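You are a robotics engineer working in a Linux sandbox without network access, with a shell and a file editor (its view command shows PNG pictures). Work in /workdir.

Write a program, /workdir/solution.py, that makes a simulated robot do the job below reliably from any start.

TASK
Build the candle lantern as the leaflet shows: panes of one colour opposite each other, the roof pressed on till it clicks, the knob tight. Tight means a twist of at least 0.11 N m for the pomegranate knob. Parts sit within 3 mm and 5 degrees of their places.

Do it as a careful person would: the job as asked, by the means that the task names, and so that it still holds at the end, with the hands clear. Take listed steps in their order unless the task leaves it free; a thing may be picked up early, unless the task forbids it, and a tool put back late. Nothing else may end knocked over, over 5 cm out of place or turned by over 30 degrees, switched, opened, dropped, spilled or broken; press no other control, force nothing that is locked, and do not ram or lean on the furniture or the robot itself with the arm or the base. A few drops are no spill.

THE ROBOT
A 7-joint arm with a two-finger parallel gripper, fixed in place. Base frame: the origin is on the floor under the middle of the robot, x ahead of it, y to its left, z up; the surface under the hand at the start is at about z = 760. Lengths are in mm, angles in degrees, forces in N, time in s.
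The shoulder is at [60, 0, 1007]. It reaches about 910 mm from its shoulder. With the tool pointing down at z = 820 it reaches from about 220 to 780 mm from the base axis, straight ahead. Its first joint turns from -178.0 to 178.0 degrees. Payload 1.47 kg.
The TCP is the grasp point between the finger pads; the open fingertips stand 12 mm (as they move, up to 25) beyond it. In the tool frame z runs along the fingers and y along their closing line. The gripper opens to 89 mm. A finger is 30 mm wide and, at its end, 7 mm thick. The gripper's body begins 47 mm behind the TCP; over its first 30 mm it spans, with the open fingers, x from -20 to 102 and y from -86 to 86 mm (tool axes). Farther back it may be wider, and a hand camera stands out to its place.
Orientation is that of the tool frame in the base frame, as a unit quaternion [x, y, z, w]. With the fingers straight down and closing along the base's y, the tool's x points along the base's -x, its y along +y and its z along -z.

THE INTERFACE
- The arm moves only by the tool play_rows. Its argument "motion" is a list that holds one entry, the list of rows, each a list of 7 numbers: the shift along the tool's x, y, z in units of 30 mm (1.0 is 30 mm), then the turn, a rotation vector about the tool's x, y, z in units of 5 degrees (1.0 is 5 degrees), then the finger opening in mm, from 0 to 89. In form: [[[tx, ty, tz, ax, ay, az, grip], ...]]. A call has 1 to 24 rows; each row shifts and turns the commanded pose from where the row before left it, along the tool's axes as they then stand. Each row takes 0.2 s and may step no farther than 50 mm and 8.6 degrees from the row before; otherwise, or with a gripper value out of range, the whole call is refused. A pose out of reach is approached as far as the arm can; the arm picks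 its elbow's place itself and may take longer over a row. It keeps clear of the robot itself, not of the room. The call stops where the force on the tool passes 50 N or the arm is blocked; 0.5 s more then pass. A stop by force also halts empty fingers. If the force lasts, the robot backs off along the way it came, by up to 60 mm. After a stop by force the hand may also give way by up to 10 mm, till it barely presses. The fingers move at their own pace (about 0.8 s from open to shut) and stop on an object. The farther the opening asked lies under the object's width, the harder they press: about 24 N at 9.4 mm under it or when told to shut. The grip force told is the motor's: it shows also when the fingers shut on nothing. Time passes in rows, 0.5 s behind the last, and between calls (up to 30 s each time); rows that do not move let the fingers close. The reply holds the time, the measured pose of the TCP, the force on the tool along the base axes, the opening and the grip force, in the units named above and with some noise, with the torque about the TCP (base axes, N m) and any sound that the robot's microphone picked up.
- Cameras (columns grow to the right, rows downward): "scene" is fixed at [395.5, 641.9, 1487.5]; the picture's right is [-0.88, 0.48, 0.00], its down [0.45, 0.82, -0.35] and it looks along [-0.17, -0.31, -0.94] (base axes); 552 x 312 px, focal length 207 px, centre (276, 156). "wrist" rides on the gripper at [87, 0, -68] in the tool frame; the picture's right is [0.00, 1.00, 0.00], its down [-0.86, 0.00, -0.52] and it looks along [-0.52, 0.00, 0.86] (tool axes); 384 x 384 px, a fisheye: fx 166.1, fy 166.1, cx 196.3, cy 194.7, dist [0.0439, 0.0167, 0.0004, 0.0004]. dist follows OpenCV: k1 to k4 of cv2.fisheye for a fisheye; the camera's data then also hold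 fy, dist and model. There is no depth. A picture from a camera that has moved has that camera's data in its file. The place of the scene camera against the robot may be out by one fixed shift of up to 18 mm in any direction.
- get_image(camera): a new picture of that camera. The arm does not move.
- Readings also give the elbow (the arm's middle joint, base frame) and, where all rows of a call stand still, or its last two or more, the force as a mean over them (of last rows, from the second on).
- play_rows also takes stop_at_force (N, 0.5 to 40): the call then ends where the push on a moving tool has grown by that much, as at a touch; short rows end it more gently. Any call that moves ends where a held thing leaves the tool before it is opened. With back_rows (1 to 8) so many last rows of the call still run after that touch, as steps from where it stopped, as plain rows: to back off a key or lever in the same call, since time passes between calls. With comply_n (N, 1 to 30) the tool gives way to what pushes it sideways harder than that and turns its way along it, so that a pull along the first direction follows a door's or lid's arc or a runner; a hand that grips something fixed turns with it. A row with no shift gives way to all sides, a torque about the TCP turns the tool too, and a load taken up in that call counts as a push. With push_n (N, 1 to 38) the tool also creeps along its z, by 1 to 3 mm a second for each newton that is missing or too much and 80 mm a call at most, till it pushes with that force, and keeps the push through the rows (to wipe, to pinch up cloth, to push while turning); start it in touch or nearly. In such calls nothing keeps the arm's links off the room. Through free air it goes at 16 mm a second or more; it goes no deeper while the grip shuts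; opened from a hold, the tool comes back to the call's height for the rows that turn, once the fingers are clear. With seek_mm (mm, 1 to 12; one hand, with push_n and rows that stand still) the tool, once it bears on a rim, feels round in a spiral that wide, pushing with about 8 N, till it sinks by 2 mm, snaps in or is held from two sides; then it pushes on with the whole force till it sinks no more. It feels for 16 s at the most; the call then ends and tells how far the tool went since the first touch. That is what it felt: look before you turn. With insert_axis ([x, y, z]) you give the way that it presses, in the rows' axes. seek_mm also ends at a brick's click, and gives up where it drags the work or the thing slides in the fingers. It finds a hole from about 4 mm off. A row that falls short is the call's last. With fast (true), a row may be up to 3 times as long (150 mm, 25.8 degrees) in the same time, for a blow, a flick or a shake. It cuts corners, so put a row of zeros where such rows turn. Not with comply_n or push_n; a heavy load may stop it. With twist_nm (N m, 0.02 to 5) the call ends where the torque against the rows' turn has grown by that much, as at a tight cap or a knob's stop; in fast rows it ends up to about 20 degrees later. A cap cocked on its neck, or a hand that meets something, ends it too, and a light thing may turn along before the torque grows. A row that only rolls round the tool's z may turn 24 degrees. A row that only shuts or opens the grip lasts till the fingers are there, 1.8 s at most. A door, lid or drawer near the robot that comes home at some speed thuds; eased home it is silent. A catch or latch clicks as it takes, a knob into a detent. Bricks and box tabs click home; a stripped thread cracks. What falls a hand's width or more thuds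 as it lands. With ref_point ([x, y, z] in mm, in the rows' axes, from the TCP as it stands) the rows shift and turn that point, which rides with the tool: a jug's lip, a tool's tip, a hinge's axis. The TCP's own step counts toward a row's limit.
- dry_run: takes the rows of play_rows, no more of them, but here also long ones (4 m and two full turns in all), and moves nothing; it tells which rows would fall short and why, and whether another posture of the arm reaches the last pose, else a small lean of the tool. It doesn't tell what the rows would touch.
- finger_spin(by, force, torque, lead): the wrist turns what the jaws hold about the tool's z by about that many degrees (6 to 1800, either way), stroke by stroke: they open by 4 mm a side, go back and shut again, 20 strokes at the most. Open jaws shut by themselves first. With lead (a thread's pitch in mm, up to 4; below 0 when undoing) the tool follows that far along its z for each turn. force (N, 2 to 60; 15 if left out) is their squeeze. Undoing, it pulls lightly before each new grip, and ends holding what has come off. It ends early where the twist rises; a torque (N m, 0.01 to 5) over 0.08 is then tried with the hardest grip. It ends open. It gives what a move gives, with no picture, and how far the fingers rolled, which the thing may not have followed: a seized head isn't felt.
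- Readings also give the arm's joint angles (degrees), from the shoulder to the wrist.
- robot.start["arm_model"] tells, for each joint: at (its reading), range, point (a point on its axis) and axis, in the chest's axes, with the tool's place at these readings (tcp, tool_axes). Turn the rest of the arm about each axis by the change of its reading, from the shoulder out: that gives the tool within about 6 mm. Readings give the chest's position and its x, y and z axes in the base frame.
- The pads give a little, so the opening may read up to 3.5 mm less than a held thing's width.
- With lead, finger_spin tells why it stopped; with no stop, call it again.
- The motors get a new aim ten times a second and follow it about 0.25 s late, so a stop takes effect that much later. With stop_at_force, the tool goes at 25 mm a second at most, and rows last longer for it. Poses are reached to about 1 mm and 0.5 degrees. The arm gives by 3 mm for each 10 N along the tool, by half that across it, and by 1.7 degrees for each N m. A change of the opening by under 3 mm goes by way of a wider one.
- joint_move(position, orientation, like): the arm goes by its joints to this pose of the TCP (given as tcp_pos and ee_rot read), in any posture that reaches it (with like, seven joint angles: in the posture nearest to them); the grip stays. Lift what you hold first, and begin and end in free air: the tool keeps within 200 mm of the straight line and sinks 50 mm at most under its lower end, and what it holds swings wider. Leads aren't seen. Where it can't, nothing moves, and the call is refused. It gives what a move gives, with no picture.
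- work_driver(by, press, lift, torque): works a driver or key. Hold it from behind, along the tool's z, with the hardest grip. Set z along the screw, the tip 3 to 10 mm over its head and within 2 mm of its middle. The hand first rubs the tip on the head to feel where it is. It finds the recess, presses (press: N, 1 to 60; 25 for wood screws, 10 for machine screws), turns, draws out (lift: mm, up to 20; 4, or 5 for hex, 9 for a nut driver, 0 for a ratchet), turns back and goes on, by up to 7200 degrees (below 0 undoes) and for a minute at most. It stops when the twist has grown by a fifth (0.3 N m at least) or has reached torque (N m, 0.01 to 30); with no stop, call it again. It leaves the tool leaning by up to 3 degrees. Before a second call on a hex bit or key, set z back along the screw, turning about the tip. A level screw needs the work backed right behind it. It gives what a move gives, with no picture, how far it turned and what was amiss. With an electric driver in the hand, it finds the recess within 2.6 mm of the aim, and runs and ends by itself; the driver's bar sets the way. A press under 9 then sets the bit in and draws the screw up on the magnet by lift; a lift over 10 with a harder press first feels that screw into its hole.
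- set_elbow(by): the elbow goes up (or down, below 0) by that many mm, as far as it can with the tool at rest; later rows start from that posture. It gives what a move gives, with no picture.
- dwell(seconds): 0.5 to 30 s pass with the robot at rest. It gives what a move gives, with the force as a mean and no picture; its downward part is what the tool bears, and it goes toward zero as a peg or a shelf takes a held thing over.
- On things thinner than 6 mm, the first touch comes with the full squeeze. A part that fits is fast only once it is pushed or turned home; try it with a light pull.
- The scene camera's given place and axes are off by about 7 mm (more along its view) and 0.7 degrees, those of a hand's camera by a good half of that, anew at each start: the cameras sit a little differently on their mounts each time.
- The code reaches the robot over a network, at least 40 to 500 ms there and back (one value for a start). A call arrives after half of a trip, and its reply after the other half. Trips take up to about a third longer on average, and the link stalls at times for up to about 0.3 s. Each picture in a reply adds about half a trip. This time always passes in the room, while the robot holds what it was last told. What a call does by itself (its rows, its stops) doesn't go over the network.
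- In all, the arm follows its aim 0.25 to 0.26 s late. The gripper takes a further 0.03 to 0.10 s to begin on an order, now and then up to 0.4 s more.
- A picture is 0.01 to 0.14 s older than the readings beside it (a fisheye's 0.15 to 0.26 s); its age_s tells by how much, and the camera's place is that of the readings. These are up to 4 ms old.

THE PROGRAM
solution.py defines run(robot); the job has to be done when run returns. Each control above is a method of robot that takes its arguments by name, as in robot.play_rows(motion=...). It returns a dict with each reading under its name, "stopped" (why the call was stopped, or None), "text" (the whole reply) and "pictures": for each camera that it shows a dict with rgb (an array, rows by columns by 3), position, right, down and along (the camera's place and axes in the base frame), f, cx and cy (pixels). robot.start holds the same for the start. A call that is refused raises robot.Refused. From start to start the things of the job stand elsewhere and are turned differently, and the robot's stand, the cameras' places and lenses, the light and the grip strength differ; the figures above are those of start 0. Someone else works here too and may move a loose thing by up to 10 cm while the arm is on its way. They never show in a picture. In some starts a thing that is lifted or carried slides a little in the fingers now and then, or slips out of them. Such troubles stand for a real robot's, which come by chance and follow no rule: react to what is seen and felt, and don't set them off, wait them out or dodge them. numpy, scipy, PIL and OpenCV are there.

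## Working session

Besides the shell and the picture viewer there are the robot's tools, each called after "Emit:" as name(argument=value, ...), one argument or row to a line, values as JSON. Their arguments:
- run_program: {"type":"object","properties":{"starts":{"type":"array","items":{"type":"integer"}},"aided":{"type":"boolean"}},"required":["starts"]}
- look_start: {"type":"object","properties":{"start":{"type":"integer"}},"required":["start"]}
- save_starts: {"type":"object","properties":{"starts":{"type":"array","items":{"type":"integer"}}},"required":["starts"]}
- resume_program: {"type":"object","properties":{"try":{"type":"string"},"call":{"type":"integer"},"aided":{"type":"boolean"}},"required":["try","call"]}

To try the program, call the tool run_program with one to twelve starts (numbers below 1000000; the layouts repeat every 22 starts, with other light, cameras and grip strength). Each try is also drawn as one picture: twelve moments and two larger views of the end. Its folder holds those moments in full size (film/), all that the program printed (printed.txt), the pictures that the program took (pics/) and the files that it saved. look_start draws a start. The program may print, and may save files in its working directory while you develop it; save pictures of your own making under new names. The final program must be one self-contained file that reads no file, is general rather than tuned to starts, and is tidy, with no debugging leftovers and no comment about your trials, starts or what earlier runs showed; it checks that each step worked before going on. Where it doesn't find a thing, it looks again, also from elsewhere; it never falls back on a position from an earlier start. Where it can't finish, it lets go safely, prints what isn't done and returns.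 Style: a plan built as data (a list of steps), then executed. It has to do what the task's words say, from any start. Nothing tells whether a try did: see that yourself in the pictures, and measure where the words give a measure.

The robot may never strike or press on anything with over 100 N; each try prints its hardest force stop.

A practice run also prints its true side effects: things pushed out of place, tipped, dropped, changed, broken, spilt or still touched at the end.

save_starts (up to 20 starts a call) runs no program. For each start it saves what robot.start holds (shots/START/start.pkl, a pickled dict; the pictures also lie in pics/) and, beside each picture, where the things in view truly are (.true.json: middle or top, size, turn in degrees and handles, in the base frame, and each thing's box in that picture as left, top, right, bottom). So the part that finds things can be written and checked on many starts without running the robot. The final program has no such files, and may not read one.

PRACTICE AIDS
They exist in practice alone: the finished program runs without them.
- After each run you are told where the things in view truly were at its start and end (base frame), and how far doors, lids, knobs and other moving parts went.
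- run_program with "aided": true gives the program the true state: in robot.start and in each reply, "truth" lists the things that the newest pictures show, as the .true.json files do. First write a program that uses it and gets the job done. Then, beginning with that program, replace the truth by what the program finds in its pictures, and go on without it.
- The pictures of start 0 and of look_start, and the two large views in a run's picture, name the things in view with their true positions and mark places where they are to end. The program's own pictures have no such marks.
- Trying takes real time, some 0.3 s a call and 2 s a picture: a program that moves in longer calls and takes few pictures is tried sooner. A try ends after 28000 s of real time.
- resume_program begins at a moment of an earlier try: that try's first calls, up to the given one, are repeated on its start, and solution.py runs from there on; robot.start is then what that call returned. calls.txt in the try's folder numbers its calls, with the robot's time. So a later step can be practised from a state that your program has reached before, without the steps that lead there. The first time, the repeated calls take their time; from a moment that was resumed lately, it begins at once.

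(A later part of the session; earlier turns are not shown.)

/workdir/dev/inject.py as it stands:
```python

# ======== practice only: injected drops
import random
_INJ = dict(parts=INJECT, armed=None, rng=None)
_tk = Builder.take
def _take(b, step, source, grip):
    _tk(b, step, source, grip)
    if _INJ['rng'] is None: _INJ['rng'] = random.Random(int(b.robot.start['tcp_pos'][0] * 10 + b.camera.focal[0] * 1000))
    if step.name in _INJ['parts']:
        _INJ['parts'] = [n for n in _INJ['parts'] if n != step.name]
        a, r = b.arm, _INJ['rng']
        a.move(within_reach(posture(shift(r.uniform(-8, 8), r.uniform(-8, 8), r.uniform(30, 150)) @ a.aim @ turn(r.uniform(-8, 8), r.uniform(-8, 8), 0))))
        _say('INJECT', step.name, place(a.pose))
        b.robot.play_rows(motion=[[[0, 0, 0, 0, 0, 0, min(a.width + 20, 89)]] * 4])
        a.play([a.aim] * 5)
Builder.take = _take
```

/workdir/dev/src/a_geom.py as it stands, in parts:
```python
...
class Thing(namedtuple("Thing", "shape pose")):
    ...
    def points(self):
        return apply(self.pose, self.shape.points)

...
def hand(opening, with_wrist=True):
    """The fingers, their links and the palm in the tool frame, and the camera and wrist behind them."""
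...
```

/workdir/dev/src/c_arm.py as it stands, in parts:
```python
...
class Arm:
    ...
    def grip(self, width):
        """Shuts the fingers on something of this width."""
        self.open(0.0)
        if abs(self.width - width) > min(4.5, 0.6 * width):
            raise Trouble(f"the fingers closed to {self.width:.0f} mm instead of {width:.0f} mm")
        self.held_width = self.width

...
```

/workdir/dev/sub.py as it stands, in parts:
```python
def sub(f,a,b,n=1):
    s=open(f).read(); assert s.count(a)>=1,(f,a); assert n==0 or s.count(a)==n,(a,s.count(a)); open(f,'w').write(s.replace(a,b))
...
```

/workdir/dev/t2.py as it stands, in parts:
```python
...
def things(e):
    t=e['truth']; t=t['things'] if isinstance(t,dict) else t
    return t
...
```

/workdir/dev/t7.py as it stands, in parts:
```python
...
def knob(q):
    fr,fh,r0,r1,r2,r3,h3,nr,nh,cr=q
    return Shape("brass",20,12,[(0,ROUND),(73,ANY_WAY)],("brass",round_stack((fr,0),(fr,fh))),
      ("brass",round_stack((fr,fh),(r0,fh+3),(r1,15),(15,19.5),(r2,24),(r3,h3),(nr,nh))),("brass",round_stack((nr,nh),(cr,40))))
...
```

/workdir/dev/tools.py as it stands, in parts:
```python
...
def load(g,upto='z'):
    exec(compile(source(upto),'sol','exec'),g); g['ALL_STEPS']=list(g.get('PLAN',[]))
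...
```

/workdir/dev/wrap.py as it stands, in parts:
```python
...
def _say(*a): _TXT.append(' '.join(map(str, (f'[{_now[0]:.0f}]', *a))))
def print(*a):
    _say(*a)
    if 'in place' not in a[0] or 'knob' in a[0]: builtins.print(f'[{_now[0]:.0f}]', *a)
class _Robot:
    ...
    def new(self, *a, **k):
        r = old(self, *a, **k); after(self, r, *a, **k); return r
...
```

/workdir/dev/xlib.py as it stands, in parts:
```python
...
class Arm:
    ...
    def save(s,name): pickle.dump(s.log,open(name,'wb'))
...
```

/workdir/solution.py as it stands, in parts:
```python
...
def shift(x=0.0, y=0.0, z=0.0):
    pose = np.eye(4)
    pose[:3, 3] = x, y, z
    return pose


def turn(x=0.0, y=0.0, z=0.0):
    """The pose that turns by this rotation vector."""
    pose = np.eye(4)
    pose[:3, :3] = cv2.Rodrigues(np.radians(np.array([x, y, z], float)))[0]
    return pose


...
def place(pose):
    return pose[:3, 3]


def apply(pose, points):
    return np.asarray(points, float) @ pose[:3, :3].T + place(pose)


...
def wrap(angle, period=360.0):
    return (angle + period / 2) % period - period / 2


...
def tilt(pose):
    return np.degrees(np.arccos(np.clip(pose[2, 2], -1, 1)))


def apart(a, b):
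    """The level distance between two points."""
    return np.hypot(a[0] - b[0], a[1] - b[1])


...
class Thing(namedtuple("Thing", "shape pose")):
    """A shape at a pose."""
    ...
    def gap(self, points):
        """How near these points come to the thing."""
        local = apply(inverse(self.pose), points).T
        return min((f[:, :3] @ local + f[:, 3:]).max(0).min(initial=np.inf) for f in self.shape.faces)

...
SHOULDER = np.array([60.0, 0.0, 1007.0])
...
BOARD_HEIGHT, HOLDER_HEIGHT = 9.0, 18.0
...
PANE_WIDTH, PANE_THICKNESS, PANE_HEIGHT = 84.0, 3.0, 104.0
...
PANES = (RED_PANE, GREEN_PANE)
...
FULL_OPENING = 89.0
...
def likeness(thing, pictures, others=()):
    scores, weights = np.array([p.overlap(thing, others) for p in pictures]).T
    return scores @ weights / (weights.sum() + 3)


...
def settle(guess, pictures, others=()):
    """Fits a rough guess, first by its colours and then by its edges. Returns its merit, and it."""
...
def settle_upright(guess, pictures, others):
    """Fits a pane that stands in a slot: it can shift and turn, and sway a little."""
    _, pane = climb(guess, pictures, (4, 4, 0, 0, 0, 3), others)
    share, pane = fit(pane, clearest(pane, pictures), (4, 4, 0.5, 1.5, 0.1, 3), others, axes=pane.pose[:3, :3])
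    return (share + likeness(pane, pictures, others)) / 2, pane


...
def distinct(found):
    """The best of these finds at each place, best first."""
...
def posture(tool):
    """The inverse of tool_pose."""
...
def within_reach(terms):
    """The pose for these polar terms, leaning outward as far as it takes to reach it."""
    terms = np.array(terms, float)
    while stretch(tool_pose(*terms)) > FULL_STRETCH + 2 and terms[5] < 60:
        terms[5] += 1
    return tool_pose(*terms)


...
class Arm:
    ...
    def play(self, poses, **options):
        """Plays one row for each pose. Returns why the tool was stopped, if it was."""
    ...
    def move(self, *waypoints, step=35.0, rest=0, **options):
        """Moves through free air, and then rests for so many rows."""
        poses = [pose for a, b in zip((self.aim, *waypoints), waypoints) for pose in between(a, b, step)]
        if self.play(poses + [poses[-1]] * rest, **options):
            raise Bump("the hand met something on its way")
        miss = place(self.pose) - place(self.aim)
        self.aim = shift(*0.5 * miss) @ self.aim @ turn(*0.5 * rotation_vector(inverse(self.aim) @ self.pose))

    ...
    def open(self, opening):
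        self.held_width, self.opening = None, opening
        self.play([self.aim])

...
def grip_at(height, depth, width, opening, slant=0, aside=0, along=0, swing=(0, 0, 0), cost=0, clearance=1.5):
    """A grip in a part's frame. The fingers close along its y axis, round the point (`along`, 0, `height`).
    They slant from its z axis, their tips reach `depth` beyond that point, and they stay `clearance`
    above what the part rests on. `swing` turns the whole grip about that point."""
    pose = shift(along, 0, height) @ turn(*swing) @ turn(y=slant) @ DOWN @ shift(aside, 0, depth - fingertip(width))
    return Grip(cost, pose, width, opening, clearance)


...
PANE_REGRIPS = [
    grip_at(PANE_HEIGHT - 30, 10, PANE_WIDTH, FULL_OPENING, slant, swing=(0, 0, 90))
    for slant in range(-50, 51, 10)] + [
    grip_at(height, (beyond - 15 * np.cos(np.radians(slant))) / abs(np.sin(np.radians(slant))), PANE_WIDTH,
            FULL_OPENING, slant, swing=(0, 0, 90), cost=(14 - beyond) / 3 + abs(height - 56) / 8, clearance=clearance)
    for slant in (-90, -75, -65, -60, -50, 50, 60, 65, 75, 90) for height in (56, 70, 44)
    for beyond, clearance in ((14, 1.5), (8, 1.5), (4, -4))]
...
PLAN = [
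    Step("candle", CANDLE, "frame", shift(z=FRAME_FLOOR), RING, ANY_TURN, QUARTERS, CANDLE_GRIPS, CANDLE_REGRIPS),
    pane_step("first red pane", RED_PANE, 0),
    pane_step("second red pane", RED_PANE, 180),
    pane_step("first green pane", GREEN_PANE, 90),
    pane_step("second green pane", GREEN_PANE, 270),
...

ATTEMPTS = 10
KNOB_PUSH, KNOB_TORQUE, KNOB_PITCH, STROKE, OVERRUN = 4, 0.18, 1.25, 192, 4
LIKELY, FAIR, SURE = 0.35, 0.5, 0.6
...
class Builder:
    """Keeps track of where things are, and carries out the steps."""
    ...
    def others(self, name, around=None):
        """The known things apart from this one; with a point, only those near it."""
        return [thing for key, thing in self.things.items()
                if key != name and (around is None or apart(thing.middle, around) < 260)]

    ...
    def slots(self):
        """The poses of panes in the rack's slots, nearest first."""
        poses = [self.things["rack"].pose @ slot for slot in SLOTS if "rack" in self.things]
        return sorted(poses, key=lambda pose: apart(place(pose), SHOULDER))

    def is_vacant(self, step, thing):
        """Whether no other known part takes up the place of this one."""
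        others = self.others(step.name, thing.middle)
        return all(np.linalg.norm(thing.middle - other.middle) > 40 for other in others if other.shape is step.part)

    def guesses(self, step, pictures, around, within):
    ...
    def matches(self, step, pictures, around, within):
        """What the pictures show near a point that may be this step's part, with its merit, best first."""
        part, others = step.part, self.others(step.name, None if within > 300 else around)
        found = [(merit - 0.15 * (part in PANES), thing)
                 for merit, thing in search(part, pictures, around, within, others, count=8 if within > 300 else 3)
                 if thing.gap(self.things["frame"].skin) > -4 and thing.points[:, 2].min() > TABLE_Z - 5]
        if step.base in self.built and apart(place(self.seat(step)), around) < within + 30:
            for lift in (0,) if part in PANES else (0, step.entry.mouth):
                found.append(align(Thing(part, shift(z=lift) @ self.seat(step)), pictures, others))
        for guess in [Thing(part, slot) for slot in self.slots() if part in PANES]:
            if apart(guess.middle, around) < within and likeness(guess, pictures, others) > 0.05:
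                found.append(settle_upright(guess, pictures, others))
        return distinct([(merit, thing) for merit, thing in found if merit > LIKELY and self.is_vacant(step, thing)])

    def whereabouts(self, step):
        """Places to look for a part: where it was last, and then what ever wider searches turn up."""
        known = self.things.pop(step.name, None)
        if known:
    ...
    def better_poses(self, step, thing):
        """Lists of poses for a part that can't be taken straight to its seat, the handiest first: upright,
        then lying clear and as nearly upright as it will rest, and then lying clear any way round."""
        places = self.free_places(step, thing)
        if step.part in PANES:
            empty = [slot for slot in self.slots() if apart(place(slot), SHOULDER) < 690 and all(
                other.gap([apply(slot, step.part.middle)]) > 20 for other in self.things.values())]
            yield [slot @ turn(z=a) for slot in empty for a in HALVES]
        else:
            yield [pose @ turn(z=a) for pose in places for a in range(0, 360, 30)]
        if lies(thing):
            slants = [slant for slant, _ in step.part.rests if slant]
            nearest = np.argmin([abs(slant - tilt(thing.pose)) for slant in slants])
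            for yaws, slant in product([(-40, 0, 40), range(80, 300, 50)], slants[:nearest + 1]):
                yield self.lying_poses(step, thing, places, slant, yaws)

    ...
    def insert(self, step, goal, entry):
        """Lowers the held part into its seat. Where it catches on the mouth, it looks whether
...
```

View /workdir/dev/v240.png

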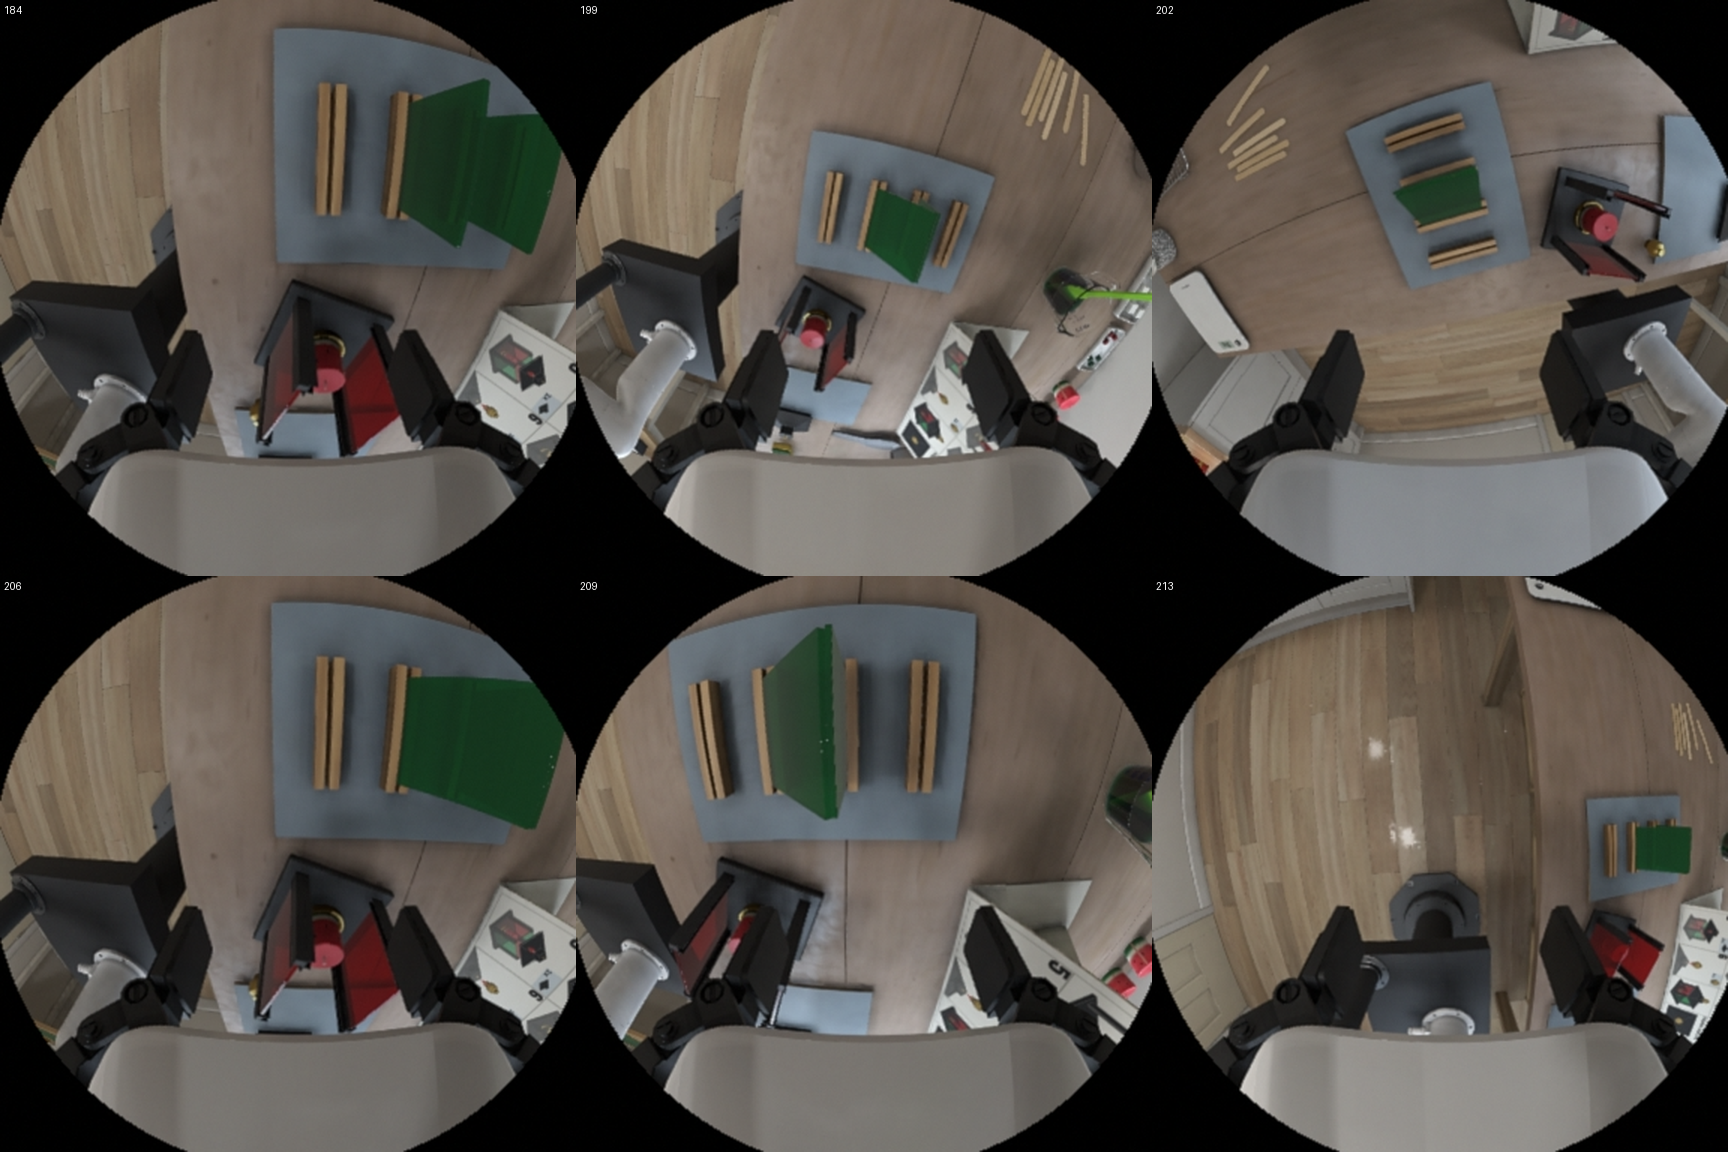

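```bash
cd /workdir && python3 - <<'EOF'
import glob,re,collections,os
per=collections.Counter(); tot=collections.Counter()
for d in sorted(glob.glob('runs/0*')):
    run=d[5:8]
    if not os.path.exists(d+'/printed.txt'): continue
    src=open(d+'/solution.py').read() if os.path.exists(d+'/solution.py') else ''
    inj='_INJ' in src or 'inject' in src.lower() or '_DROP' in src
    t=open(d+'/printed.txt').read()
    tot[run]+=1
    s=[l for l in t.splitlines() if 'slipped' in l]
    if s: print(d[5:], 'INJ' if inj else '', s, '| END:', t.splitlines()[-1][:90])
print(tot)
EOF
cat dev/ib.sh; ls dev
```

```text
026_start15  ['[645] roof: the part slipped out of the fingers'] | END: [1118] knob: in place
026_start2  ['[550] knob: the part slipped out of the fingers'] | END: [951] knob: in place
034_start35  ['[625] knob: the part slipped out of the fingers'] | END: [952] knob: in place
034_start37  ['[127] candle: the part slipped out of the fingers', '[647] knob: the part slipped out of the fingers'] | END: [1159] knob: in place
037_start37 INJ ['[138] candle: the part slipped out of the fingers'] | END: [288] Stopped: the candle could not be fitted. Not done: candle, first red pane, second re
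037_start41 INJ ['[128] candle: the part slipped out of the fingers', '[509] roof: the part slipped out of the fingers', '[630] knob: the part slipped out of the fingers'] | END: [827] Stopped: the knob is nowhere to be seen. Not done: knob.
037_start42 INJ ['[127] candle: the part slipped out of the fingers'] | END: [199] Stopped: the candle is nowhere to be seen. Not done: candle, first red pane, second 
037_start43 INJ ['[126] candle: the part slipped out of the fingers', '[493] roof: the part slipped out of the fingers', '[622] knob: the part slipped out of the fingers'] | END: [766] Stopped: the knob could not be fitted. Not done: knob.
037_start44 INJ ['[130] candle: the part slipped out of the fingers', '[564] roof: the part slipped out of the fingers'] | END: [768] Stopped: the roof is nowhere to be seen. Not done: roof, knob.
037_start45 INJ ['[147] candle: the part slipped out of the fingers', '[972] roof: the part slipped out of the fingers', '[1106] knob: the part slipped out of the fingers'] | END: [1542] knob: in place
037_start46 INJ ['[122] candle: the part slipped out of the fingers', '[462] roof: the part slipped out of the fingers', '[571] knob: the part slipped out of the fingers'] | END: [748] Stopped: the knob is nowhere to be seen. Not done: knob.
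037_start47 INJ ['[134] candle: the part slipped out of the fingers'] | END: [277] Stopped: the candle could not be fitted. Not done: candle, first red pane, second re
037_start48 INJ ['[130] candle: the part slipped out of the fingers', '[524] roof: the part slipped out of the fingers', '[628] knob: the part slipped out of the fingers'] | END: [1049] knob: in place
037_start49 INJ ['[129] candle: the part slipped out of the fingers', '[508] roof: the part slipped out of the fingers', '[632] knob: the part slipped out of the fingers'] | END: [1024] knob: in place
037_start51 INJ ['[127] candle: the part slipped out of the fingers', '[542] roof: the part slipped out of the fingers', '[672] knob: the part slipped out of the fingers'] | END: [1066] knob: in place
037_start6 INJ ['[244] candle: the part slipped out of the fingers', '[651] roof: the part slipped out of the fingers', '[780] knob: the part slipped out of the fingers'] | END: [1274] knob: in place
038_start37 INJ ['[135] candle: the part slipped out of the fingers', '[556] roof: the part slipped out of the fingers', '[680] knob: the part slipped out of the fingers', '[745] knob: the part slipped out of the fingers'] | END: [1256] knob: in place
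038_start43 INJ ['[132] candle: the part slipped out of the fingers', '[558] roof: the part slipped out of the fingers', '[679] knob: the part slipped out of the fingers', '[825] knob: the part slipped out of the fingers'] | END: [1150] knob: in place
038_start44 INJ ['[130] candle: the part slipped out of the fingers', '[529] roof: the part slipped out of the fingers'] | END: [882] Stopped: the roof could not be fitted. Not done: roof, knob.
038_start45 INJ ['[149] candle: the part slipped out of the fingers', '[604] roof: the part slipped out of the fingers', '[952] knob: the part slipped out of the fingers'] | END: [1514] knob: in place
038_start47 INJ ['[134] candle: the part slipped out of the fingers', '[729] roof: the part slipped out of the fingers', '[864] knob: the part slipped out of the fingers'] | END: [1099] Stopped: the knob is nowhere to be seen. Not done: knob.
038_start50 INJ ['[127] candle: the part slipped out of the fingers', '[518] roof: the part slipped out of the fingers', '[662] knob: the part slipped out of the fingers'] | END: [1046] knob: in place
038_start52 INJ ['[142] candle: the part slipped out of the fingers'] | END: [323] The hand could not be drawn back all the way: the arm could not reach that far.
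038_start53 INJ ['[138] candle: the part slipped out of the fingers', '[595] roof: the part slipped out of the fingers', '[788] knob: the part slipped out of the fingers'] | END: [1263] knob: in place
038_start54 INJ ['[234] candle: the part slipped out of the fingers', '[594] roof: the part slipped out of the fingers', '[644] roof: the part slipped out of the fingers', '[764] knob: the part slipped out of the fingers'] | END: [1123] Stopped: the knob could not be fitted. Not done: knob.
038_start55 INJ ['[128] candle: the part slipped out of the fingers'] | END: [200] Stopped: the candle is nowhere to be seen. Not done: candle, first red pane, second 
038_start56 INJ ['[129] candle: the part slipped out of the fingers', '[686] roof: the part slipped out of the fingers', '[809] knob: the part slipped out of the fingers'] | END: [1176] knob: in place
038_start57 INJ ['[126] candle: the part slipped out of the fingers'] | END: [230] Stopped: the candle is nowhere to be seen. Not done: candle, first red pane, second 
041_start227  ['knob: the part slipped out of the fingers'] | END: knob: in place
041_start230  ['candle: the part slipped out of the fingers'] | END: knob: in place
045_start240  ['first green pane: the part slipped out of the fingers'] | END: Stopped: the first green pane is nowhere to be seen. Not done: first green pane, second gr
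Counter({'033': 12, '034': 12, '037': 12, '038': 12, '041': 12, '045': 12, '020': 8, '026': 8, '013': 6, '007': 2, '018': 2, '004': 1, '005': 1, '006': 1, '008': 1, '009': 1, '010': 1, '011': 1, '012': 1, '014': 1, '015': 1, '016': 1, '017': 1, '019': 1, '021': 1, '022': 1, '023': 1, '024': 1, '025': 1, '027': 1, '028': 1, '029': 1, '030': 1, '031': 1, '032': 1, '035': 1, '036': 1, '039': 1, '040': 1, '042': 1, '043': 1, '044': 1})
#!/bin/bash
cd /workdir; cat dev/src/*.py dev/wrap.py > solution.py; echo "INJECT = $1" >> solution.py; cat dev/inject.py >> solution.py; python3 -c "import solution"
build.sh
e1.py
e2.py
e3.py
e4.py
e5.py
e6.py
e7.py
ends.py
ends_041.png
final_041.py
g1.py
g2.py
ib.sh
inject.py
inspect_end.py
mont.py
o.png
src
src_034
sub.py
t1.py
t10.py
t11.py
t12.py
t13.py
t14.py
t15.py
t16.py
t17.py
t18.py
t19.py
t2.py
t20.py
t3.py
t4.py
t5.py
t6.py
t7.py
t8.py
t9.py
tools.py
v.png
v240.png
v_037_start37.png
v_037_start43.png
v_037_start47.png
vis0.py
wrap.py
x0.npy
x1.py
x2.py
x8.npy
x_head.py
x_reach.py
x_reach2.py
xa.py
xb.sh
xlib.py
```

```bash
cd /workdir && sed -n 176,192p runs/045_start240/calls.txt | tr '\n' ';'; echo; for r in 026_start15 026_start2 034_start35 034_start37 038_start37 038_start43 038_start54; do echo == $r; grep -B2 -A3 "slipped" runs/$r/log.txt | cut -c1-210; done; cat dev/inject.py
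```

```text
176 316.0 s get_image;177 318.1 s play_rows;178 319.2 s dwell;179 319.3 s get_image;180 321.2 s play_rows;181 325.6 s play_rows;182 326.7 s dwell;183 326.8 s get_image;184 329.5 s play_rows;185 330.6 s dwell;186 330.7 s get_image;187 333.5 s play_rows;188 334.6 s dwell;189 334.7 s get_image;190 337.4 s play_rows;191 338.5 s dwell;192 338.6 s get_image;
== 026_start15
[627]  #46 roof 0.81 [530.2 263.8 801.2] y64.0 t0.4 (err [-0.8  0.8 -0.8] y154 t0); []
[645]    stopped stopped in row 4: the held thing left the tool; the commanded pose is now the measured one [531.2, 264.0, 862.5] 0.1
[645] roof: the part slipped out of the fingers
[657]  #48 roof 0.82 [528.6 265.7 801.3] y-25.5 t0.2 (err [-1.4 -0.3 -0.7] y154 t0); []
[671]  #50 roof 0.81 [528.6 265.9 801.6] y-25.6 t0.4 (err [-1.4 -0.1 -0.4] y154 t0); []
[692]  #51 hold [ 0.   0.  -0.6] [-0.1 -0.1 -0.1] true [ 0.5  0.7 -0.6] 0
== 026_start2
[531]  #45 knob 0.83 [322.3 241.4 780.1] y18.9 t0.0 (err [0.3 0.4 0.1] y-158 t0); []
[550]    stopped stopped in row 3: the held thing left the tool; the commanded pose is now the measured one [324.3, 242.5, 858.0] 0.0
[550] knob: the part slipped out of the fingers
[562]  #47 knob 0.77 [322.3 241.9 780.4] y-2.6 t0.1 (err [0.3 0.9 0.4] y-158 t0); []
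[572]  #49 knob 0.82 [322.6 241.9 780.8] y2.2 t0.0 (err [0.6 0.9 0.8] y-158 t0); []
[594]  #50 hold [ 0.  -0.   0.5] [-0.   0.2  0. ] true [-1.2 -0.8  1.5] 0
== 034_start35
[602]    elbow [53.9, 17.7, -42.1, 110.7, 14.2, 56.9, 50.1] -> [30.0, 14.1, -15.9, 110.8, 4.7, 55.7, 56.8] None
[608]  #47 knob 0.81 [564.6 135.6 788.7] y7.0 t0.5 (err [ 0.6 -1.4 -0.3] y42 t0); []
[625] knob: the part slipped out of the fingers
[626]    heard thud [564.5, 136.4, 998.8]
[637]  #49 knob 0.72 [562.  134.2 786.9] y-1.9 t0.1 (err [ 0.  -1.8 -2.1] y52 t0); [0.53]
[648]  #51 knob 0.81 [562.6 134.4 789.2] y19.7 t0.4 (err [ 0.6 -1.6  0.2] y52 t0); []
== 034_start37
[100]   way [386.3  47.1 789.  -87.2   9.9  -0.5] [466.2  19.5 798.8  -0.   -0.   -9.9] [ 9.2  0.  28.4] 40.0
[127]    stopped stopped in row 6: the held thing left the tool; the commanded pose is now the measured one [322.8, 282.3, 937.3] 0.0
[127] candle: the part slipped out of the fingers
[137]  #13 candle 0.84 [345.2 240.1 779.3] y3.3 t89.5 (err [ 0.2 -0.9 -0.7] y-177 t90); []
[148]  #15 candle 0.91 [344.9 240.5 780.6] y3.1 t91.3 (err [-0.1 -0.5  0.6] y-177 t90); []
[148]   way [359.5  37.3 790.4  55.8  34.2  23.3] [476.8  18.7 818.2 -36.4  29.7 -40.3] [10.3  0.  48.6] 40.0
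--
[647]    heard thud [551.3, 367.3, 1000.5]
[647]    stopped stopped in row 9: the held thing left the tool; the commanded pose is now the measured one [551.3, 367.3, 1000.5] 0.0
[647] knob: the part slipped out of the fingers
[658]  #53 knob 0.65 [530.2 318.  785.2] y-1.1 t0.0 (err [ 0.2 -1.   0.2] y-100 t117); []
[669]  #55 knob 0.69 [529.9 317.7 783.6] y8.3 t0.2 (err [-0.1 -1.3 -1.4] y-100 t117); []
[691]  #56 hold [0. 0. 0.] [0. 0. 0.] true [ 1.1 -0.1 -0.2] 117
== 038_start37
[131] INJECT candle [334.2 280.8 935.4]
[133]    heard thud [334.1, 281.2, 935.0]
[135] candle: the part slipped out of the fingers
[146]  #13 candle 0.76 [360.9 267.1 790.3] y-0.4 t18.9 (err [ 0.9 -0.9 -0.7] y-119 t18); []
[157]  #15 candle 0.81 [360.6 267.3 790.2] y21.3 t18.0 (err [ 0.6 -0.7 -0.8] y-119 t18); []
[157]   no way
--
[552] INJECT roof [533.5 260.2 957.7]
[553]    heard thud [534.4, 260.8, 958.6]
[556] roof: the part slipped out of the fingers
[566]  #44 roof 0.90 [552.8 251.9 800.4] y50.4 t0.1 (err [ 0.8 -0.1 -1.6] y140 t0); []
[580]  #46 roof 0.87 [552.8 251.7 801.4] y50.3 t0.1 (err [ 0.8 -0.3 -0.6] y140 t0); []
[604]  #47 hold [ 0.   0.  -1.5] [-0.1 -0.3 -0.2] true [ 0.1 -1.2 -0.8] 0
--
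[649]   no way
[649]   way [522.1  48.6 793.3 -12.4   4.3 -19.5] [619.3  36.6 802.9   5.9  -2.1 -19.9] [ 4.5  0.  32.9] 30.0
[680] knob: the part slipped out of the fingers
[694]  #53 knob 0.79 [402.9 386.7 780. ] y11.0 t0.1 (err [ 0.9 -0.3  0. ] y100 t0); []
[709]  #55 knob 0.85 [402.8 387.1 780.2] y-10.5 t0.2 (err [0.8 0.1 0.2] y100 t0); []
[709]   no way
--
[742] INJECT knob [399.7 396.  952.5]
[743]    heard thud [399.9, 396.9, 952.4]
[745] knob: the part slipped out of the fingers
[757]  #57 knob 0.79 [372.  437.1 773.9] y-94.0 t117.0 (err [ 1.   0.1 -2.1] y-100 t117); []
[772]    rack err [ 0.8 -0.7] 0.8 moved [-0.3  1. ]
[772]  #59 knob 0.84 [371.6 437.  773.2] y-96.2 t116.8 (err [ 0.6  0.  -2.8] y-100 t117); []
== 038_start43
[108]  #11 candle 0.72 [217.1 352.6 785.2] y31.7 t1.2 (err [-0.9 -1.4 -0.8] y158 t0); []
[128] INJECT candle [215.6 344.7 891.7]
[132] candle: the part slipped out of the fingers
[144]  #13 candle 0.66 [220.6 317.9 786.5] y-3.3 t6.0 (err [-1.4 -3.1  0.5] y156 t0); []
[151]    elbow [31.6, -19.5, 30.7, 144.6, 12.2, 53.2, 50.0] -> [31.6, -19.5, 30.7, 144.5, 12.2, 53.2, 50.0] None
[157]    rack err [-1.7 -1.2] 0.5 moved [0.6 0.2]
--
[554] INJECT roof [530.5 318.4 941.1]
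[555]    heard thud [531.1, 319.5, 941.9]
[558] roof: the part slipped out of the fingers
[569]  #46 roof 0.81 [519.1 320.3 800.4] y46.9 t0.3 (err [ 0.1 -1.7 -1.6] y-133 t0); []
[588]  #48 roof 0.80 [519.5 320.5 801.2] y46.9 t0.3 (err [ 0.5 -1.5 -0.8] y-133 t0); []
[614]  #49 hold [0.  0.1 6.9] [-0.1 -0.4 -0.2] true [ 0.6 -0.4  6.9] 0
--
[652]  #53 knob 0.80 [332.5 299.  782.2] y15.5 t0.1 (err [ 0.5 -1.   2.2] y-111 t0); []
[674] INJECT knob [333.9 305.2 865.8]
[679] knob: the part slipped out of the fingers
[692]  #55 knob 0.72 [356.5 349.1 774.4] y114.9 t73.0 (err [-0.5 -0.9 -0.6] y116 t73); []
[707]    rack err [-0.7 -1.6] 0.1 moved [1.1 0.8]
[707]  #57 knob 0.75 [356.7 349.5 775.4] y112.7 t73.0 (err [-0.3 -0.5  0.4] y116 t73); []
--
[825]    heard thud [496.3, 141.4, 873.9]
[825]    stopped stopped in row 4: the held thing left the tool; the commanded pose is now the measured one [496.3, 141.4, 873.9] 0.0
[825] knob: the part slipped out of the fingers
[832]    elbow [52.1, -4.8, -32.7, 107.6, -2.5, 76.5, 61.9] -> [52.1, -4.8, -32.7, 107.6, -2.5, 76.5, 61.9] None
[838]  #62 knob 0.69 [501.7 141.9 791.2] y7.2 t0.1 (err [-0.3 -1.1  2.2] y-123 t0); [0.47]
[842]    elbow [61.9, -5.4, -41.7, 107.5, -3.8, 76.7, -56.6] -> [61.9, -5.4, -41.7, 107.5, -3.8, 76.7, -56.6] None
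== 038_start54
[230] INJECT candle [415.7 128.6 922. ]
[232]    heard thud [414.4, 129.0, 922.4]
[234] candle: the part slipped out of the fingers
[245]  #30 candle 0.67 [413.2 131.6 795.4] y20.6 t2.0 (err [ 0.2 -0.4  0.4] y178 t0); []
[256]  #32 candle 0.83 [413.7 131.9 794.3] y23.8 t0.5 (err [ 0.7 -0.1 -0.7] y178 t0); []
[278]  #33 hold [-0.   0.  -1.1] [ 0.  -0.1 -0. ] true [ 0.  -0.6 -0.5] 1
--
[590] INJECT roof [ 502.   294.  1006.5]
[592]    heard thud [500.7, 294.6, 1006.9]
[594] roof: the part slipped out of the fingers
[604]  #59 roof 0.88 [476.9 295.4 801.3] y6.4 t0.1 (err [ 0.9 -0.6 -0.7] y6 t0); [0.46]
[623]  #61 roof 0.85 [477.3 295.2 801.9] y6.3 t0.2 (err [ 1.3 -0.8 -0.1] y6 t0); []
[644]    stopped stopped in row 7: the held thing left the tool; the commanded pose is now the measured one [476.1, 295.4, 991.6] 0.0
[644] roof: the part slipped out of the fingers
[654]  #63 roof 0.86 [487.4 286.9 801.2] y-4.8 t0.2 (err [ 0.4 -0.1 -0.8] y-5 t0); []
[673]  #65 roof 0.86 [487.9 286.7 801.4] y-4.9 t0.1 (err [ 0.9 -0.3 -0.6] y-5 t0); []
[698]  #66 hold [ 0.   0.  -1.1] [-0.1 -0.3  0.1] true [-0.4 -1.4 -0.9] 0
--
[737]  #70 knob 0.82 [334.6 230.6 781.9] y10.8 t0.0 (err [ 0.6 -0.4  1.9] y150 t0); []
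[760] INJECT knob [329.1 235.8 904.4]
[764] knob: the part slipped out of the fingers
[774]  #72 knob 0.82 [283.7 338.9 775. ] y47.8 t73.2 (err [ 0.7 -0.1 -0. ] y72 t73); []
[790]    rack err [1.4 0.7] -0.2 moved [-0.  -0.2]
[790]  #74 knob 0.85 [283.6 339.1 775. ] y47.0 t73.4 (err [ 0.6  0.1 -0. ] y72 t73); []

# ======== practice only: injected drops
import random
_INJ = dict(parts=INJECT, armed=None, rng=None)
_tk = Builder.take
def _take(b, step, source, grip):
    _tk(b, step, source, grip)
    if _INJ['rng'] is None: _INJ['rng'] = random.Random(int(b.robot.start['tcp_pos'][0] * 10 + b.camera.focal[0] * 1000))
    if step.name in _INJ['parts']:
        _INJ['parts'] = [n for n in _INJ['parts'] if n != step.name]
        a, r = b.arm, _INJ['rng']
        a.move(within_reach(posture(shift(r.uniform(-8, 8), r.uniform(-8, 8), r.uniform(30, 150)) @ a.aim @ turn(r.uniform(-8, 8), r.uniform(-8, 8), 0))))
        _say('INJECT', step.name, place(a.pose))
        b.robot.play_rows(motion=[[[0, 0, 0, 0, 0, 0, min(a.width + 20, 89)]] * 4])
        a.play([a.aim] * 5)
Builder.take = _take
```

```bash
cd /workdir && cat > dev/inside.py <<'EOF'
"""For each try: the last close picture of the open lantern (just before the roof is set on) and the last one of the knob."""
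import sys, glob, json, numpy as np
from PIL import Image, ImageDraw
run, out = sys.argv[1], sys.argv[2]
centres = json.loads(sys.argv[3])
dirs = sorted(glob.glob(f'runs/{run}_start*'))
S = 390
sheet = Image.new('RGB', (4 * S, S * ((len(dirs) + 3) // 4)))
for i, d in enumerate(dirs):
    c = np.array([*centres[d.split('start')[1]], 830.])
    best = None
    for f in sorted(glob.glob(d + '/pics/*wrist.json')):
        j = json.load(open(f)); R = np.array([j['right'], j['down'], j['along']])
        def px(p):
            v = R @ (p - j['position']); o = np.hypot(*v[:2]) + 1e-9; a = np.arctan2(o, v[2])
            return v[:2] / o * a * (1 + j['dist'][0] * a * a) * j['f'] + (j['cx'], j['cy'])
        if np.hypot(*(c - j['position'])[:2]) > 130 or j['position'][2] > 1060: continue
        im = Image.open(f[:-4] + 'png').convert('RGB'); u = px(c)
        crop = im.crop((int(u[0]) - 100, int(u[1]) - 100, int(u[0]) + 100, int(u[1]) + 100))
        a = np.asarray(crop).astype(float) + 5
        red = (a[..., 0] > 1.7 * a[..., 1]).mean(); green = ((a[..., 1] > 1.3 * a[..., 0]) & (a[..., 1] > 1.3 * a[..., 2])).mean()
        inner = a[80:120, 80:120]; candle = (inner[..., 0] > 1.7 * inner[..., 1]).mean()
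        if red > 0.03 and candle > 0.1: best = (f, crop)
    f, crop = best
    im = Image.fromarray((255 * (np.asarray(crop) / 255.) ** 0.65).astype(np.uint8)).resize((S, S), Image.LANCZOS)
    ImageDraw.Draw(im).text((4, 4), d[5:] + ' ' + f[-14:-11], fill='yellow')
    sheet.paste(im, (S * (i % 4), S * (i // 4)))
sheet.save(out)
EOF
python3 dev/inside.py 045 dev/in_045.png '{"232":[358,396],"233":[297,296],"234":[349,503],"235":[277,365],"236":[417,200],"237":[499,186],"238":[404,437],"239":[415,129],"240":[417,212],"241":[316,447],"242":[295,446],"243":[360,464]}'; cat dev/sub.py
```

```text
def sub(f,a,b,n=1):
    s=open(f).read(); assert s.count(a)>=1,(f,a); assert n==0 or s.count(a)==n,(a,s.count(a)); open(f,'w').write(s.replace(a,b))
A,B,C,D,J=['/workdir/dev/src/'+n+'.py' for n in ('a_geom','b_vision','c_arm','d_plan','e_job')]; W='/workdir/dev/wrap.py'
```

View /workdir/dev/in_045.png

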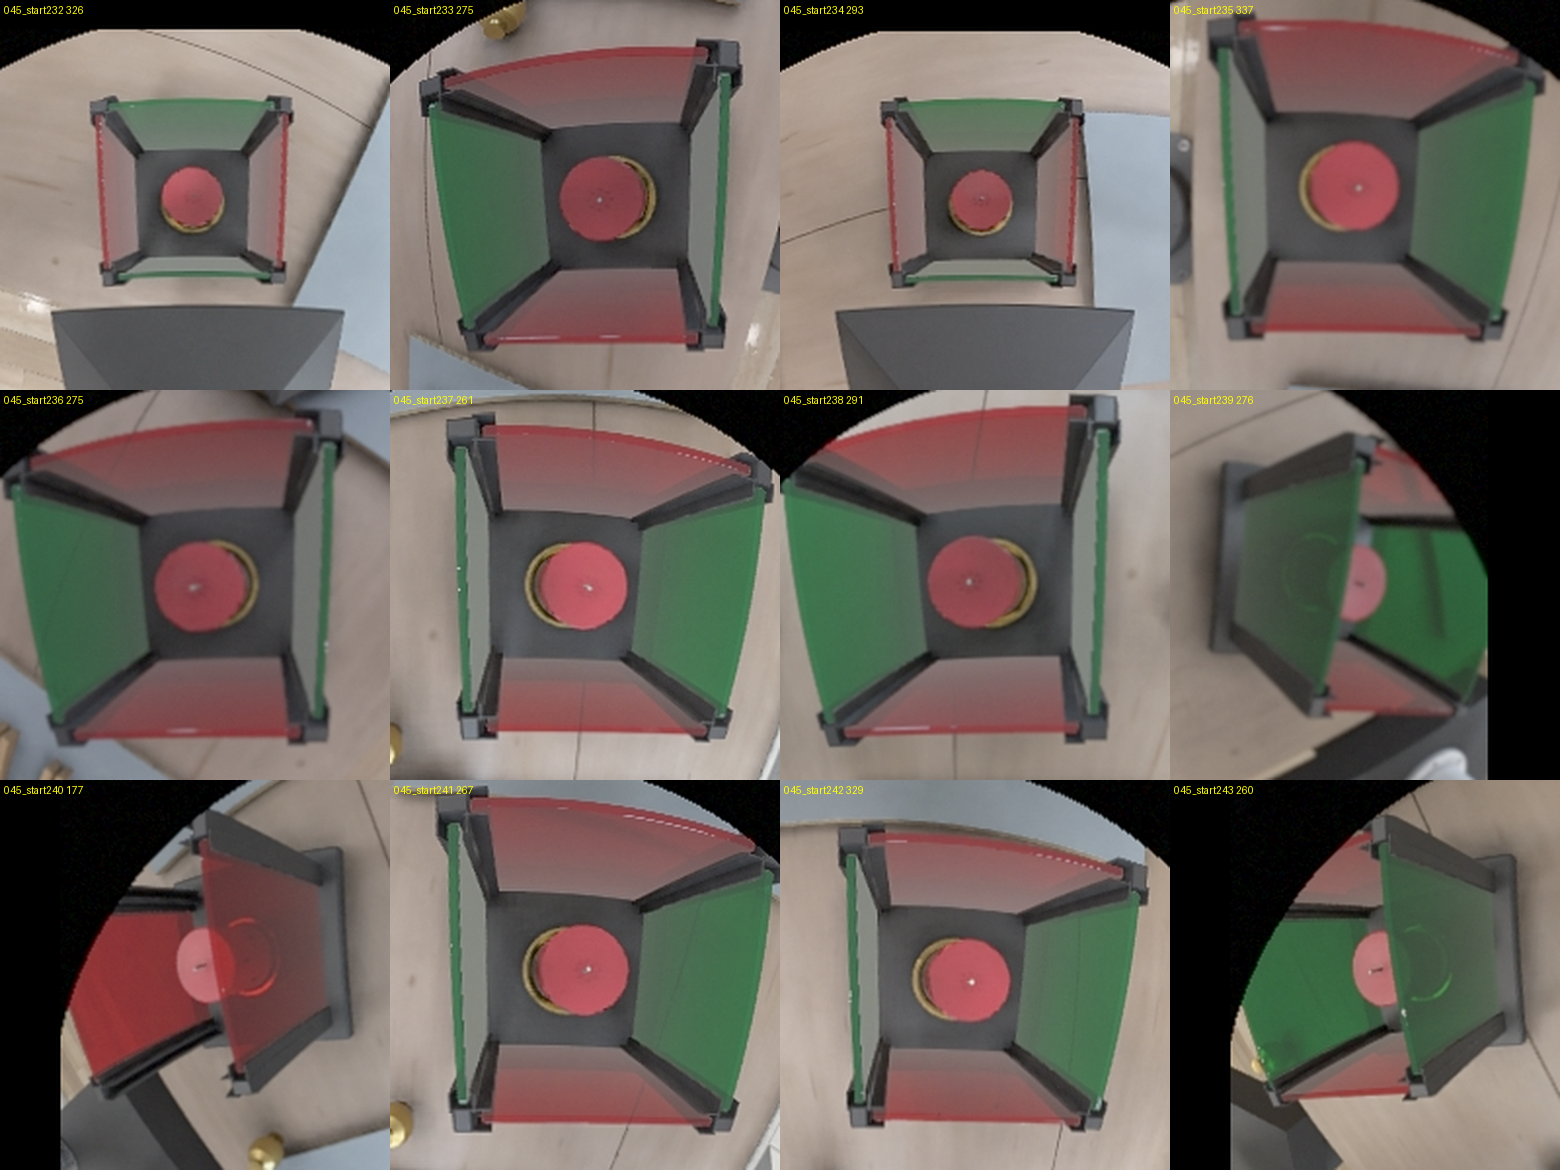

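```bash
cd /workdir && cp -r dev/src dev/src_045 && cat > /tmp/e.py <<'EOF'
import sys; sys.path.insert(0,'dev')
from sub import *
sub(J,'''        return all(np.linalg.norm(thing.middle - other.middle) > 40 for other in others if other.shape is step.part)
''','''        return all(thing.gap([other.middle]) > 20 for other in others if other.shape is step.part)
''')
sub(J,'''                found.append(settle_upright(guess, pictures, others))
''','''                found.append(settle_upright(guess, pictures, others))
        if part in PANES and step.name in self.lost_at:
            toppled = [Thing(part, slot @ fall) for slot in self.slots() for fall in FALLS]
            toppled = distinct([(likeness(guess, pictures, others), guess) for guess in toppled])
            found += [settle(guess, pictures, others) for merit, guess in toppled[:3] if merit > 0.2]
''')
sub(J,'''            empty = [slot for slot in self.slots() if apart(place(slot), SHOULDER) < 690 and all(
                other.gap([apply(slot, step.part.middle)]) > 20 for other in self.things.values())]
''','''            fillers = self.others(step.name if tilt(thing.pose) > 10 else None)
            empty = [slot for slot in self.slots() if apart(place(slot), SHOULDER) < 690 and all(
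                other.gap([apply(slot, step.part.middle)]) > 20 for other in fillers)]
''')
sub(D,'''    grip_at(PANE_HEIGHT - 30, 10, PANE_WIDTH, FULL_OPENING, slant, swing=(0, 0, 90))
    for slant in range(-50, 51, 10)] + [
''','''    grip_at(PANE_HEIGHT - 30, 10, PANE_WIDTH, FULL_OPENING, slant, swing=(0, 0, 90))
    for slant in range(-50, 51, 10)] + [
    grip_at(56, 8, PANE_WIDTH, FULL_OPENING, slant, swing=(0, 0, 90), cost=2)
    for slant in (-45, -35, 35, 45)] + [
''')
sub(D,'''ATTEMPTS = 10
''','''# The ways a pane can topple from a slot: off the top of its holder, or off the board beside it.
FALLS = [shift(0, aside, height) @ turn(x=side * lean) for side in (1, -1) for aside, height, leans in (
    (0, HOLDER_HEIGHT + 2, (35, 90, 105)), (12, 2, (25, 45, 70)), (-12, 2, (25, 45, 70))) for lean in leans]

ATTEMPTS = 10
''')
EOF
python3 /tmp/e.py; grep -n "def crowding" -A14 dev/src/*.py | head -20; cat > dev/inject_pane.py <<'EOF'

# ======== practice only: forced pane drops, panes only
import random
PLAN[:] = [s for s in PLAN if s.part in PANES]
_INJ = dict(parts=[s.name for s in PLAN], rng=None)
_tk = Builder.take
def _take(b, step, source, grip):
    _tk(b, step, source, grip)
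    if _INJ['rng'] is None:
        _INJ['rng'] = r = random.Random(int(b.robot.start['tcp_pos'][0] * 10 + b.camera.focal[0] * 1000) + SEED)
        _INJ['parts'] = _INJ['parts'][r.choice((0, 0, 1, 2, 2, 3)):]
    if step.name in _INJ['parts']:
        _INJ['parts'].remove(step.name)
        a, r = b.arm, _INJ['rng']
        a.move(within_reach(posture(shift(z=r.uniform(0, 110)) @ a.aim)))
        if a.aim[2, 3] > 965:
            d = (b.things['frame'].middle - place(a.aim)) * (1, 1, 0) * r.uniform(0, 0.5)
            a.move(within_reach(posture(shift(*d) @ a.aim @ turn(z=r.uniform(-20, 20)))))
        a.move(within_reach(posture(shift(r.uniform(-3, 3), r.uniform(-3, 3)) @ a.aim @ turn(r.uniform(-2, 2), r.uniform(-2, 2), 0))))
        _say('INJECT', step.name, place(a.pose))
        b.robot.play_rows(motion=[[[0, 0, 0, 0, 0, 0, min(a.width + 4, 89)]] * 6])
        a.play([a.aim] * 5)
Builder.take = _take
EOF
cat > dev/pb.sh <<'EOF'
#!/bin/bash
cd /workdir; cat dev/src/*.py dev/wrap.py > solution.py; echo "SEED = ${1:-0}" >> solution.py; cat dev/inject_pane.py >> solution.py; python3 -c "import solution"
EOF
chmod +x dev/pb.sh
```

```text
dev/src/d_plan.py:53:    def crowding(self, tool, grip, opening):
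dev/src/d_plan.py-54-        """What it costs that the hand passes close to things on its way down to this pose."""
dev/src/d_plan.py-55-        if self.headroom(Thing(hand(grip.width), tool).skin) < grip.clearance:
dev/src/d_plan.py-56-            return np.inf
dev/src/d_plan.py-57-        if self.headroom(Thing(hand(opening), tool).skin) < grip.clearance:
dev/src/d_plan.py-58-            return np.inf
dev/src/d_plan.py-59-        points, gap = self.points[apart(self.points.T, place(tool)) < 280], np.inf
dev/src/d_plan.py-60-        for distance in (0, 15, 30, 45, 70, 100, 130):
dev/src/d_plan.py-61-            gap = min(gap, Thing(hand(opening), approach(tool, distance)).gap(points) - self.margin)
dev/src/d_plan.py-62-            if gap < 1:
dev/src/d_plan.py-63-                return np.inf
dev/src/d_plan.py-64-        return (max(12 - gap, 0) / 5) ** 2
dev/src/d_plan.py-65-
dev/src/d_plan.py-66-    def easiest(self, poses, grip, opening, limit):
dev/src/d_plan.py-67-        """Of a part's poses, the one at which a grip costs least (and under the limit), with that cost."""Traceback (most recent call last):
  File "/tmp/e.py", line 19, in <module>
    sub(D,'''    grip_at(PANE_HEIGHT - 30, 10, PANE_WIDTH, FULL_OPENING, slant, swing=(0, 0, 90))
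    ~~~^^^^^^^^^^^^^^^^^^^^^^^^^^^^^^^^^^^^^^^^^^^^^^^^^^^^^^^^^^^^^^^^^^^^^^^^^^^^^^^^^^^^^^^^^^
        for slant in range(-50, 51, 10)] + [
        ^^^^^^^^^^^^^^^^^^^^^^^^^^^^^^^^^^^^
    ...<3 lines>...
        for slant in (-45, -35, 35, 45)] + [
        ^^^^^^^^^^^^^^^^^^^^^^^^^^^^^^^^^^^^
    ''')
    ^^^^
  File "/workdir/dev/sub.py", line 2, in sub
    s=open(f).read(); assert s.count(a)>=1,(f,a); assert n==0 or s.count(a)==n,(a,s.count(a)); open(f,'w').write(s.replace(a,b))
                             ^^^^^^^^^^^^^
AssertionError: ('/workdir/dev/src/d_plan.py', '    grip_at(PANE_HEIGHT - 30, 10, PANE_WIDTH, FULL_OPENING, slant, swing=(0, 0, 90))\n    for slant in range(-50, 51, 10)] + [\n')
```

```bash
cd /workdir && grep -n "PANE_REGRIPS = \|^ATTEMPTS\|^class Builder\|^PLAN" dev/src/*.py; cp dev/src_045/* dev/src/; sed -i 's/^sub(D,/sub(P,/; s/^from sub import \*/from sub import *\nimport glob; P=[f for f in glob.glob("dev\/src\/*.py") if "PANE_REGRIPS = " in open(f).read()][0]/' /tmp/e.py && cat >> /tmp/e.py <<'EOF'
sub(D,'''        points, gap = self.points[apart(self.points.T, place(tool)) < 280], np.inf
''','''        points, gap = self.points[apart(self.points.T, place(tool)) < 280], np.inf
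        if Thing(hand(grip.width), tool).gap(points) < 1:
            return np.inf
''')
EOF
python3 /tmp/e.py && diff -r dev/src_045 dev/src; dev/pb.sh 0 && echo built
```

```text
dev/src/e_job.py:35:PANE_REGRIPS = [
dev/src/e_job.py:62:PLAN = [
dev/src/e_job.py:72:ATTEMPTS = 10
dev/src/e_job.py:87:class Builder:
diff -r dev/src_045/d_plan.py dev/src/d_plan.py
59a60,61
>         if Thing(hand(grip.width), tool).gap(points) < 1:
>             return np.inf
diff -r dev/src_045/e_job.py dev/src/e_job.py
37a38,39
>     grip_at(56, 8, PANE_WIDTH, FULL_OPENING, slant, swing=(0, 0, 90), cost=2)
>     for slant in (-45, -35, 35, 45)] + [
71a74,77
> # The ways a pane can topple from a slot: off the top of its holder, or off the board beside it.
> FALLS = [shift(0, aside, height) @ turn(x=side * lean) for side in (1, -1) for aside, height, leans in (
>     (0, HOLDER_HEIGHT + 2, (35, 90, 105)), (12, 2, (25, 45, 70)), (-12, 2, (25, 45, 70))) for lean in leans]
> 
253c259
<         return all(np.linalg.norm(thing.middle - other.middle) > 40 for other in others if other.shape is step.part)
---
>         return all(thing.gap([other.middle]) > 20 for other in others if other.shape is step.part)
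275a282,285
>         if part in PANES and step.name in self.lost_at:
>             toppled = [Thing(part, slot @ fall) for slot in self.slots() for fall in FALLS]
>             toppled = distinct([(likeness(guess, pictures, others), guess) for guess in toppled])
>             found += [settle(guess, pictures, others) for merit, guess in toppled[:3] if merit > 0.2]
450a461
>             fillers = self.others(step.name if tilt(thing.pose) > 10 else None)
452c463
<                 other.gap([apply(slot, step.part.middle)]) > 20 for other in self.things.values())]
---
>                 other.gap([apply(slot, step.part.middle)]) > 20 for other in fillers)]
built
```

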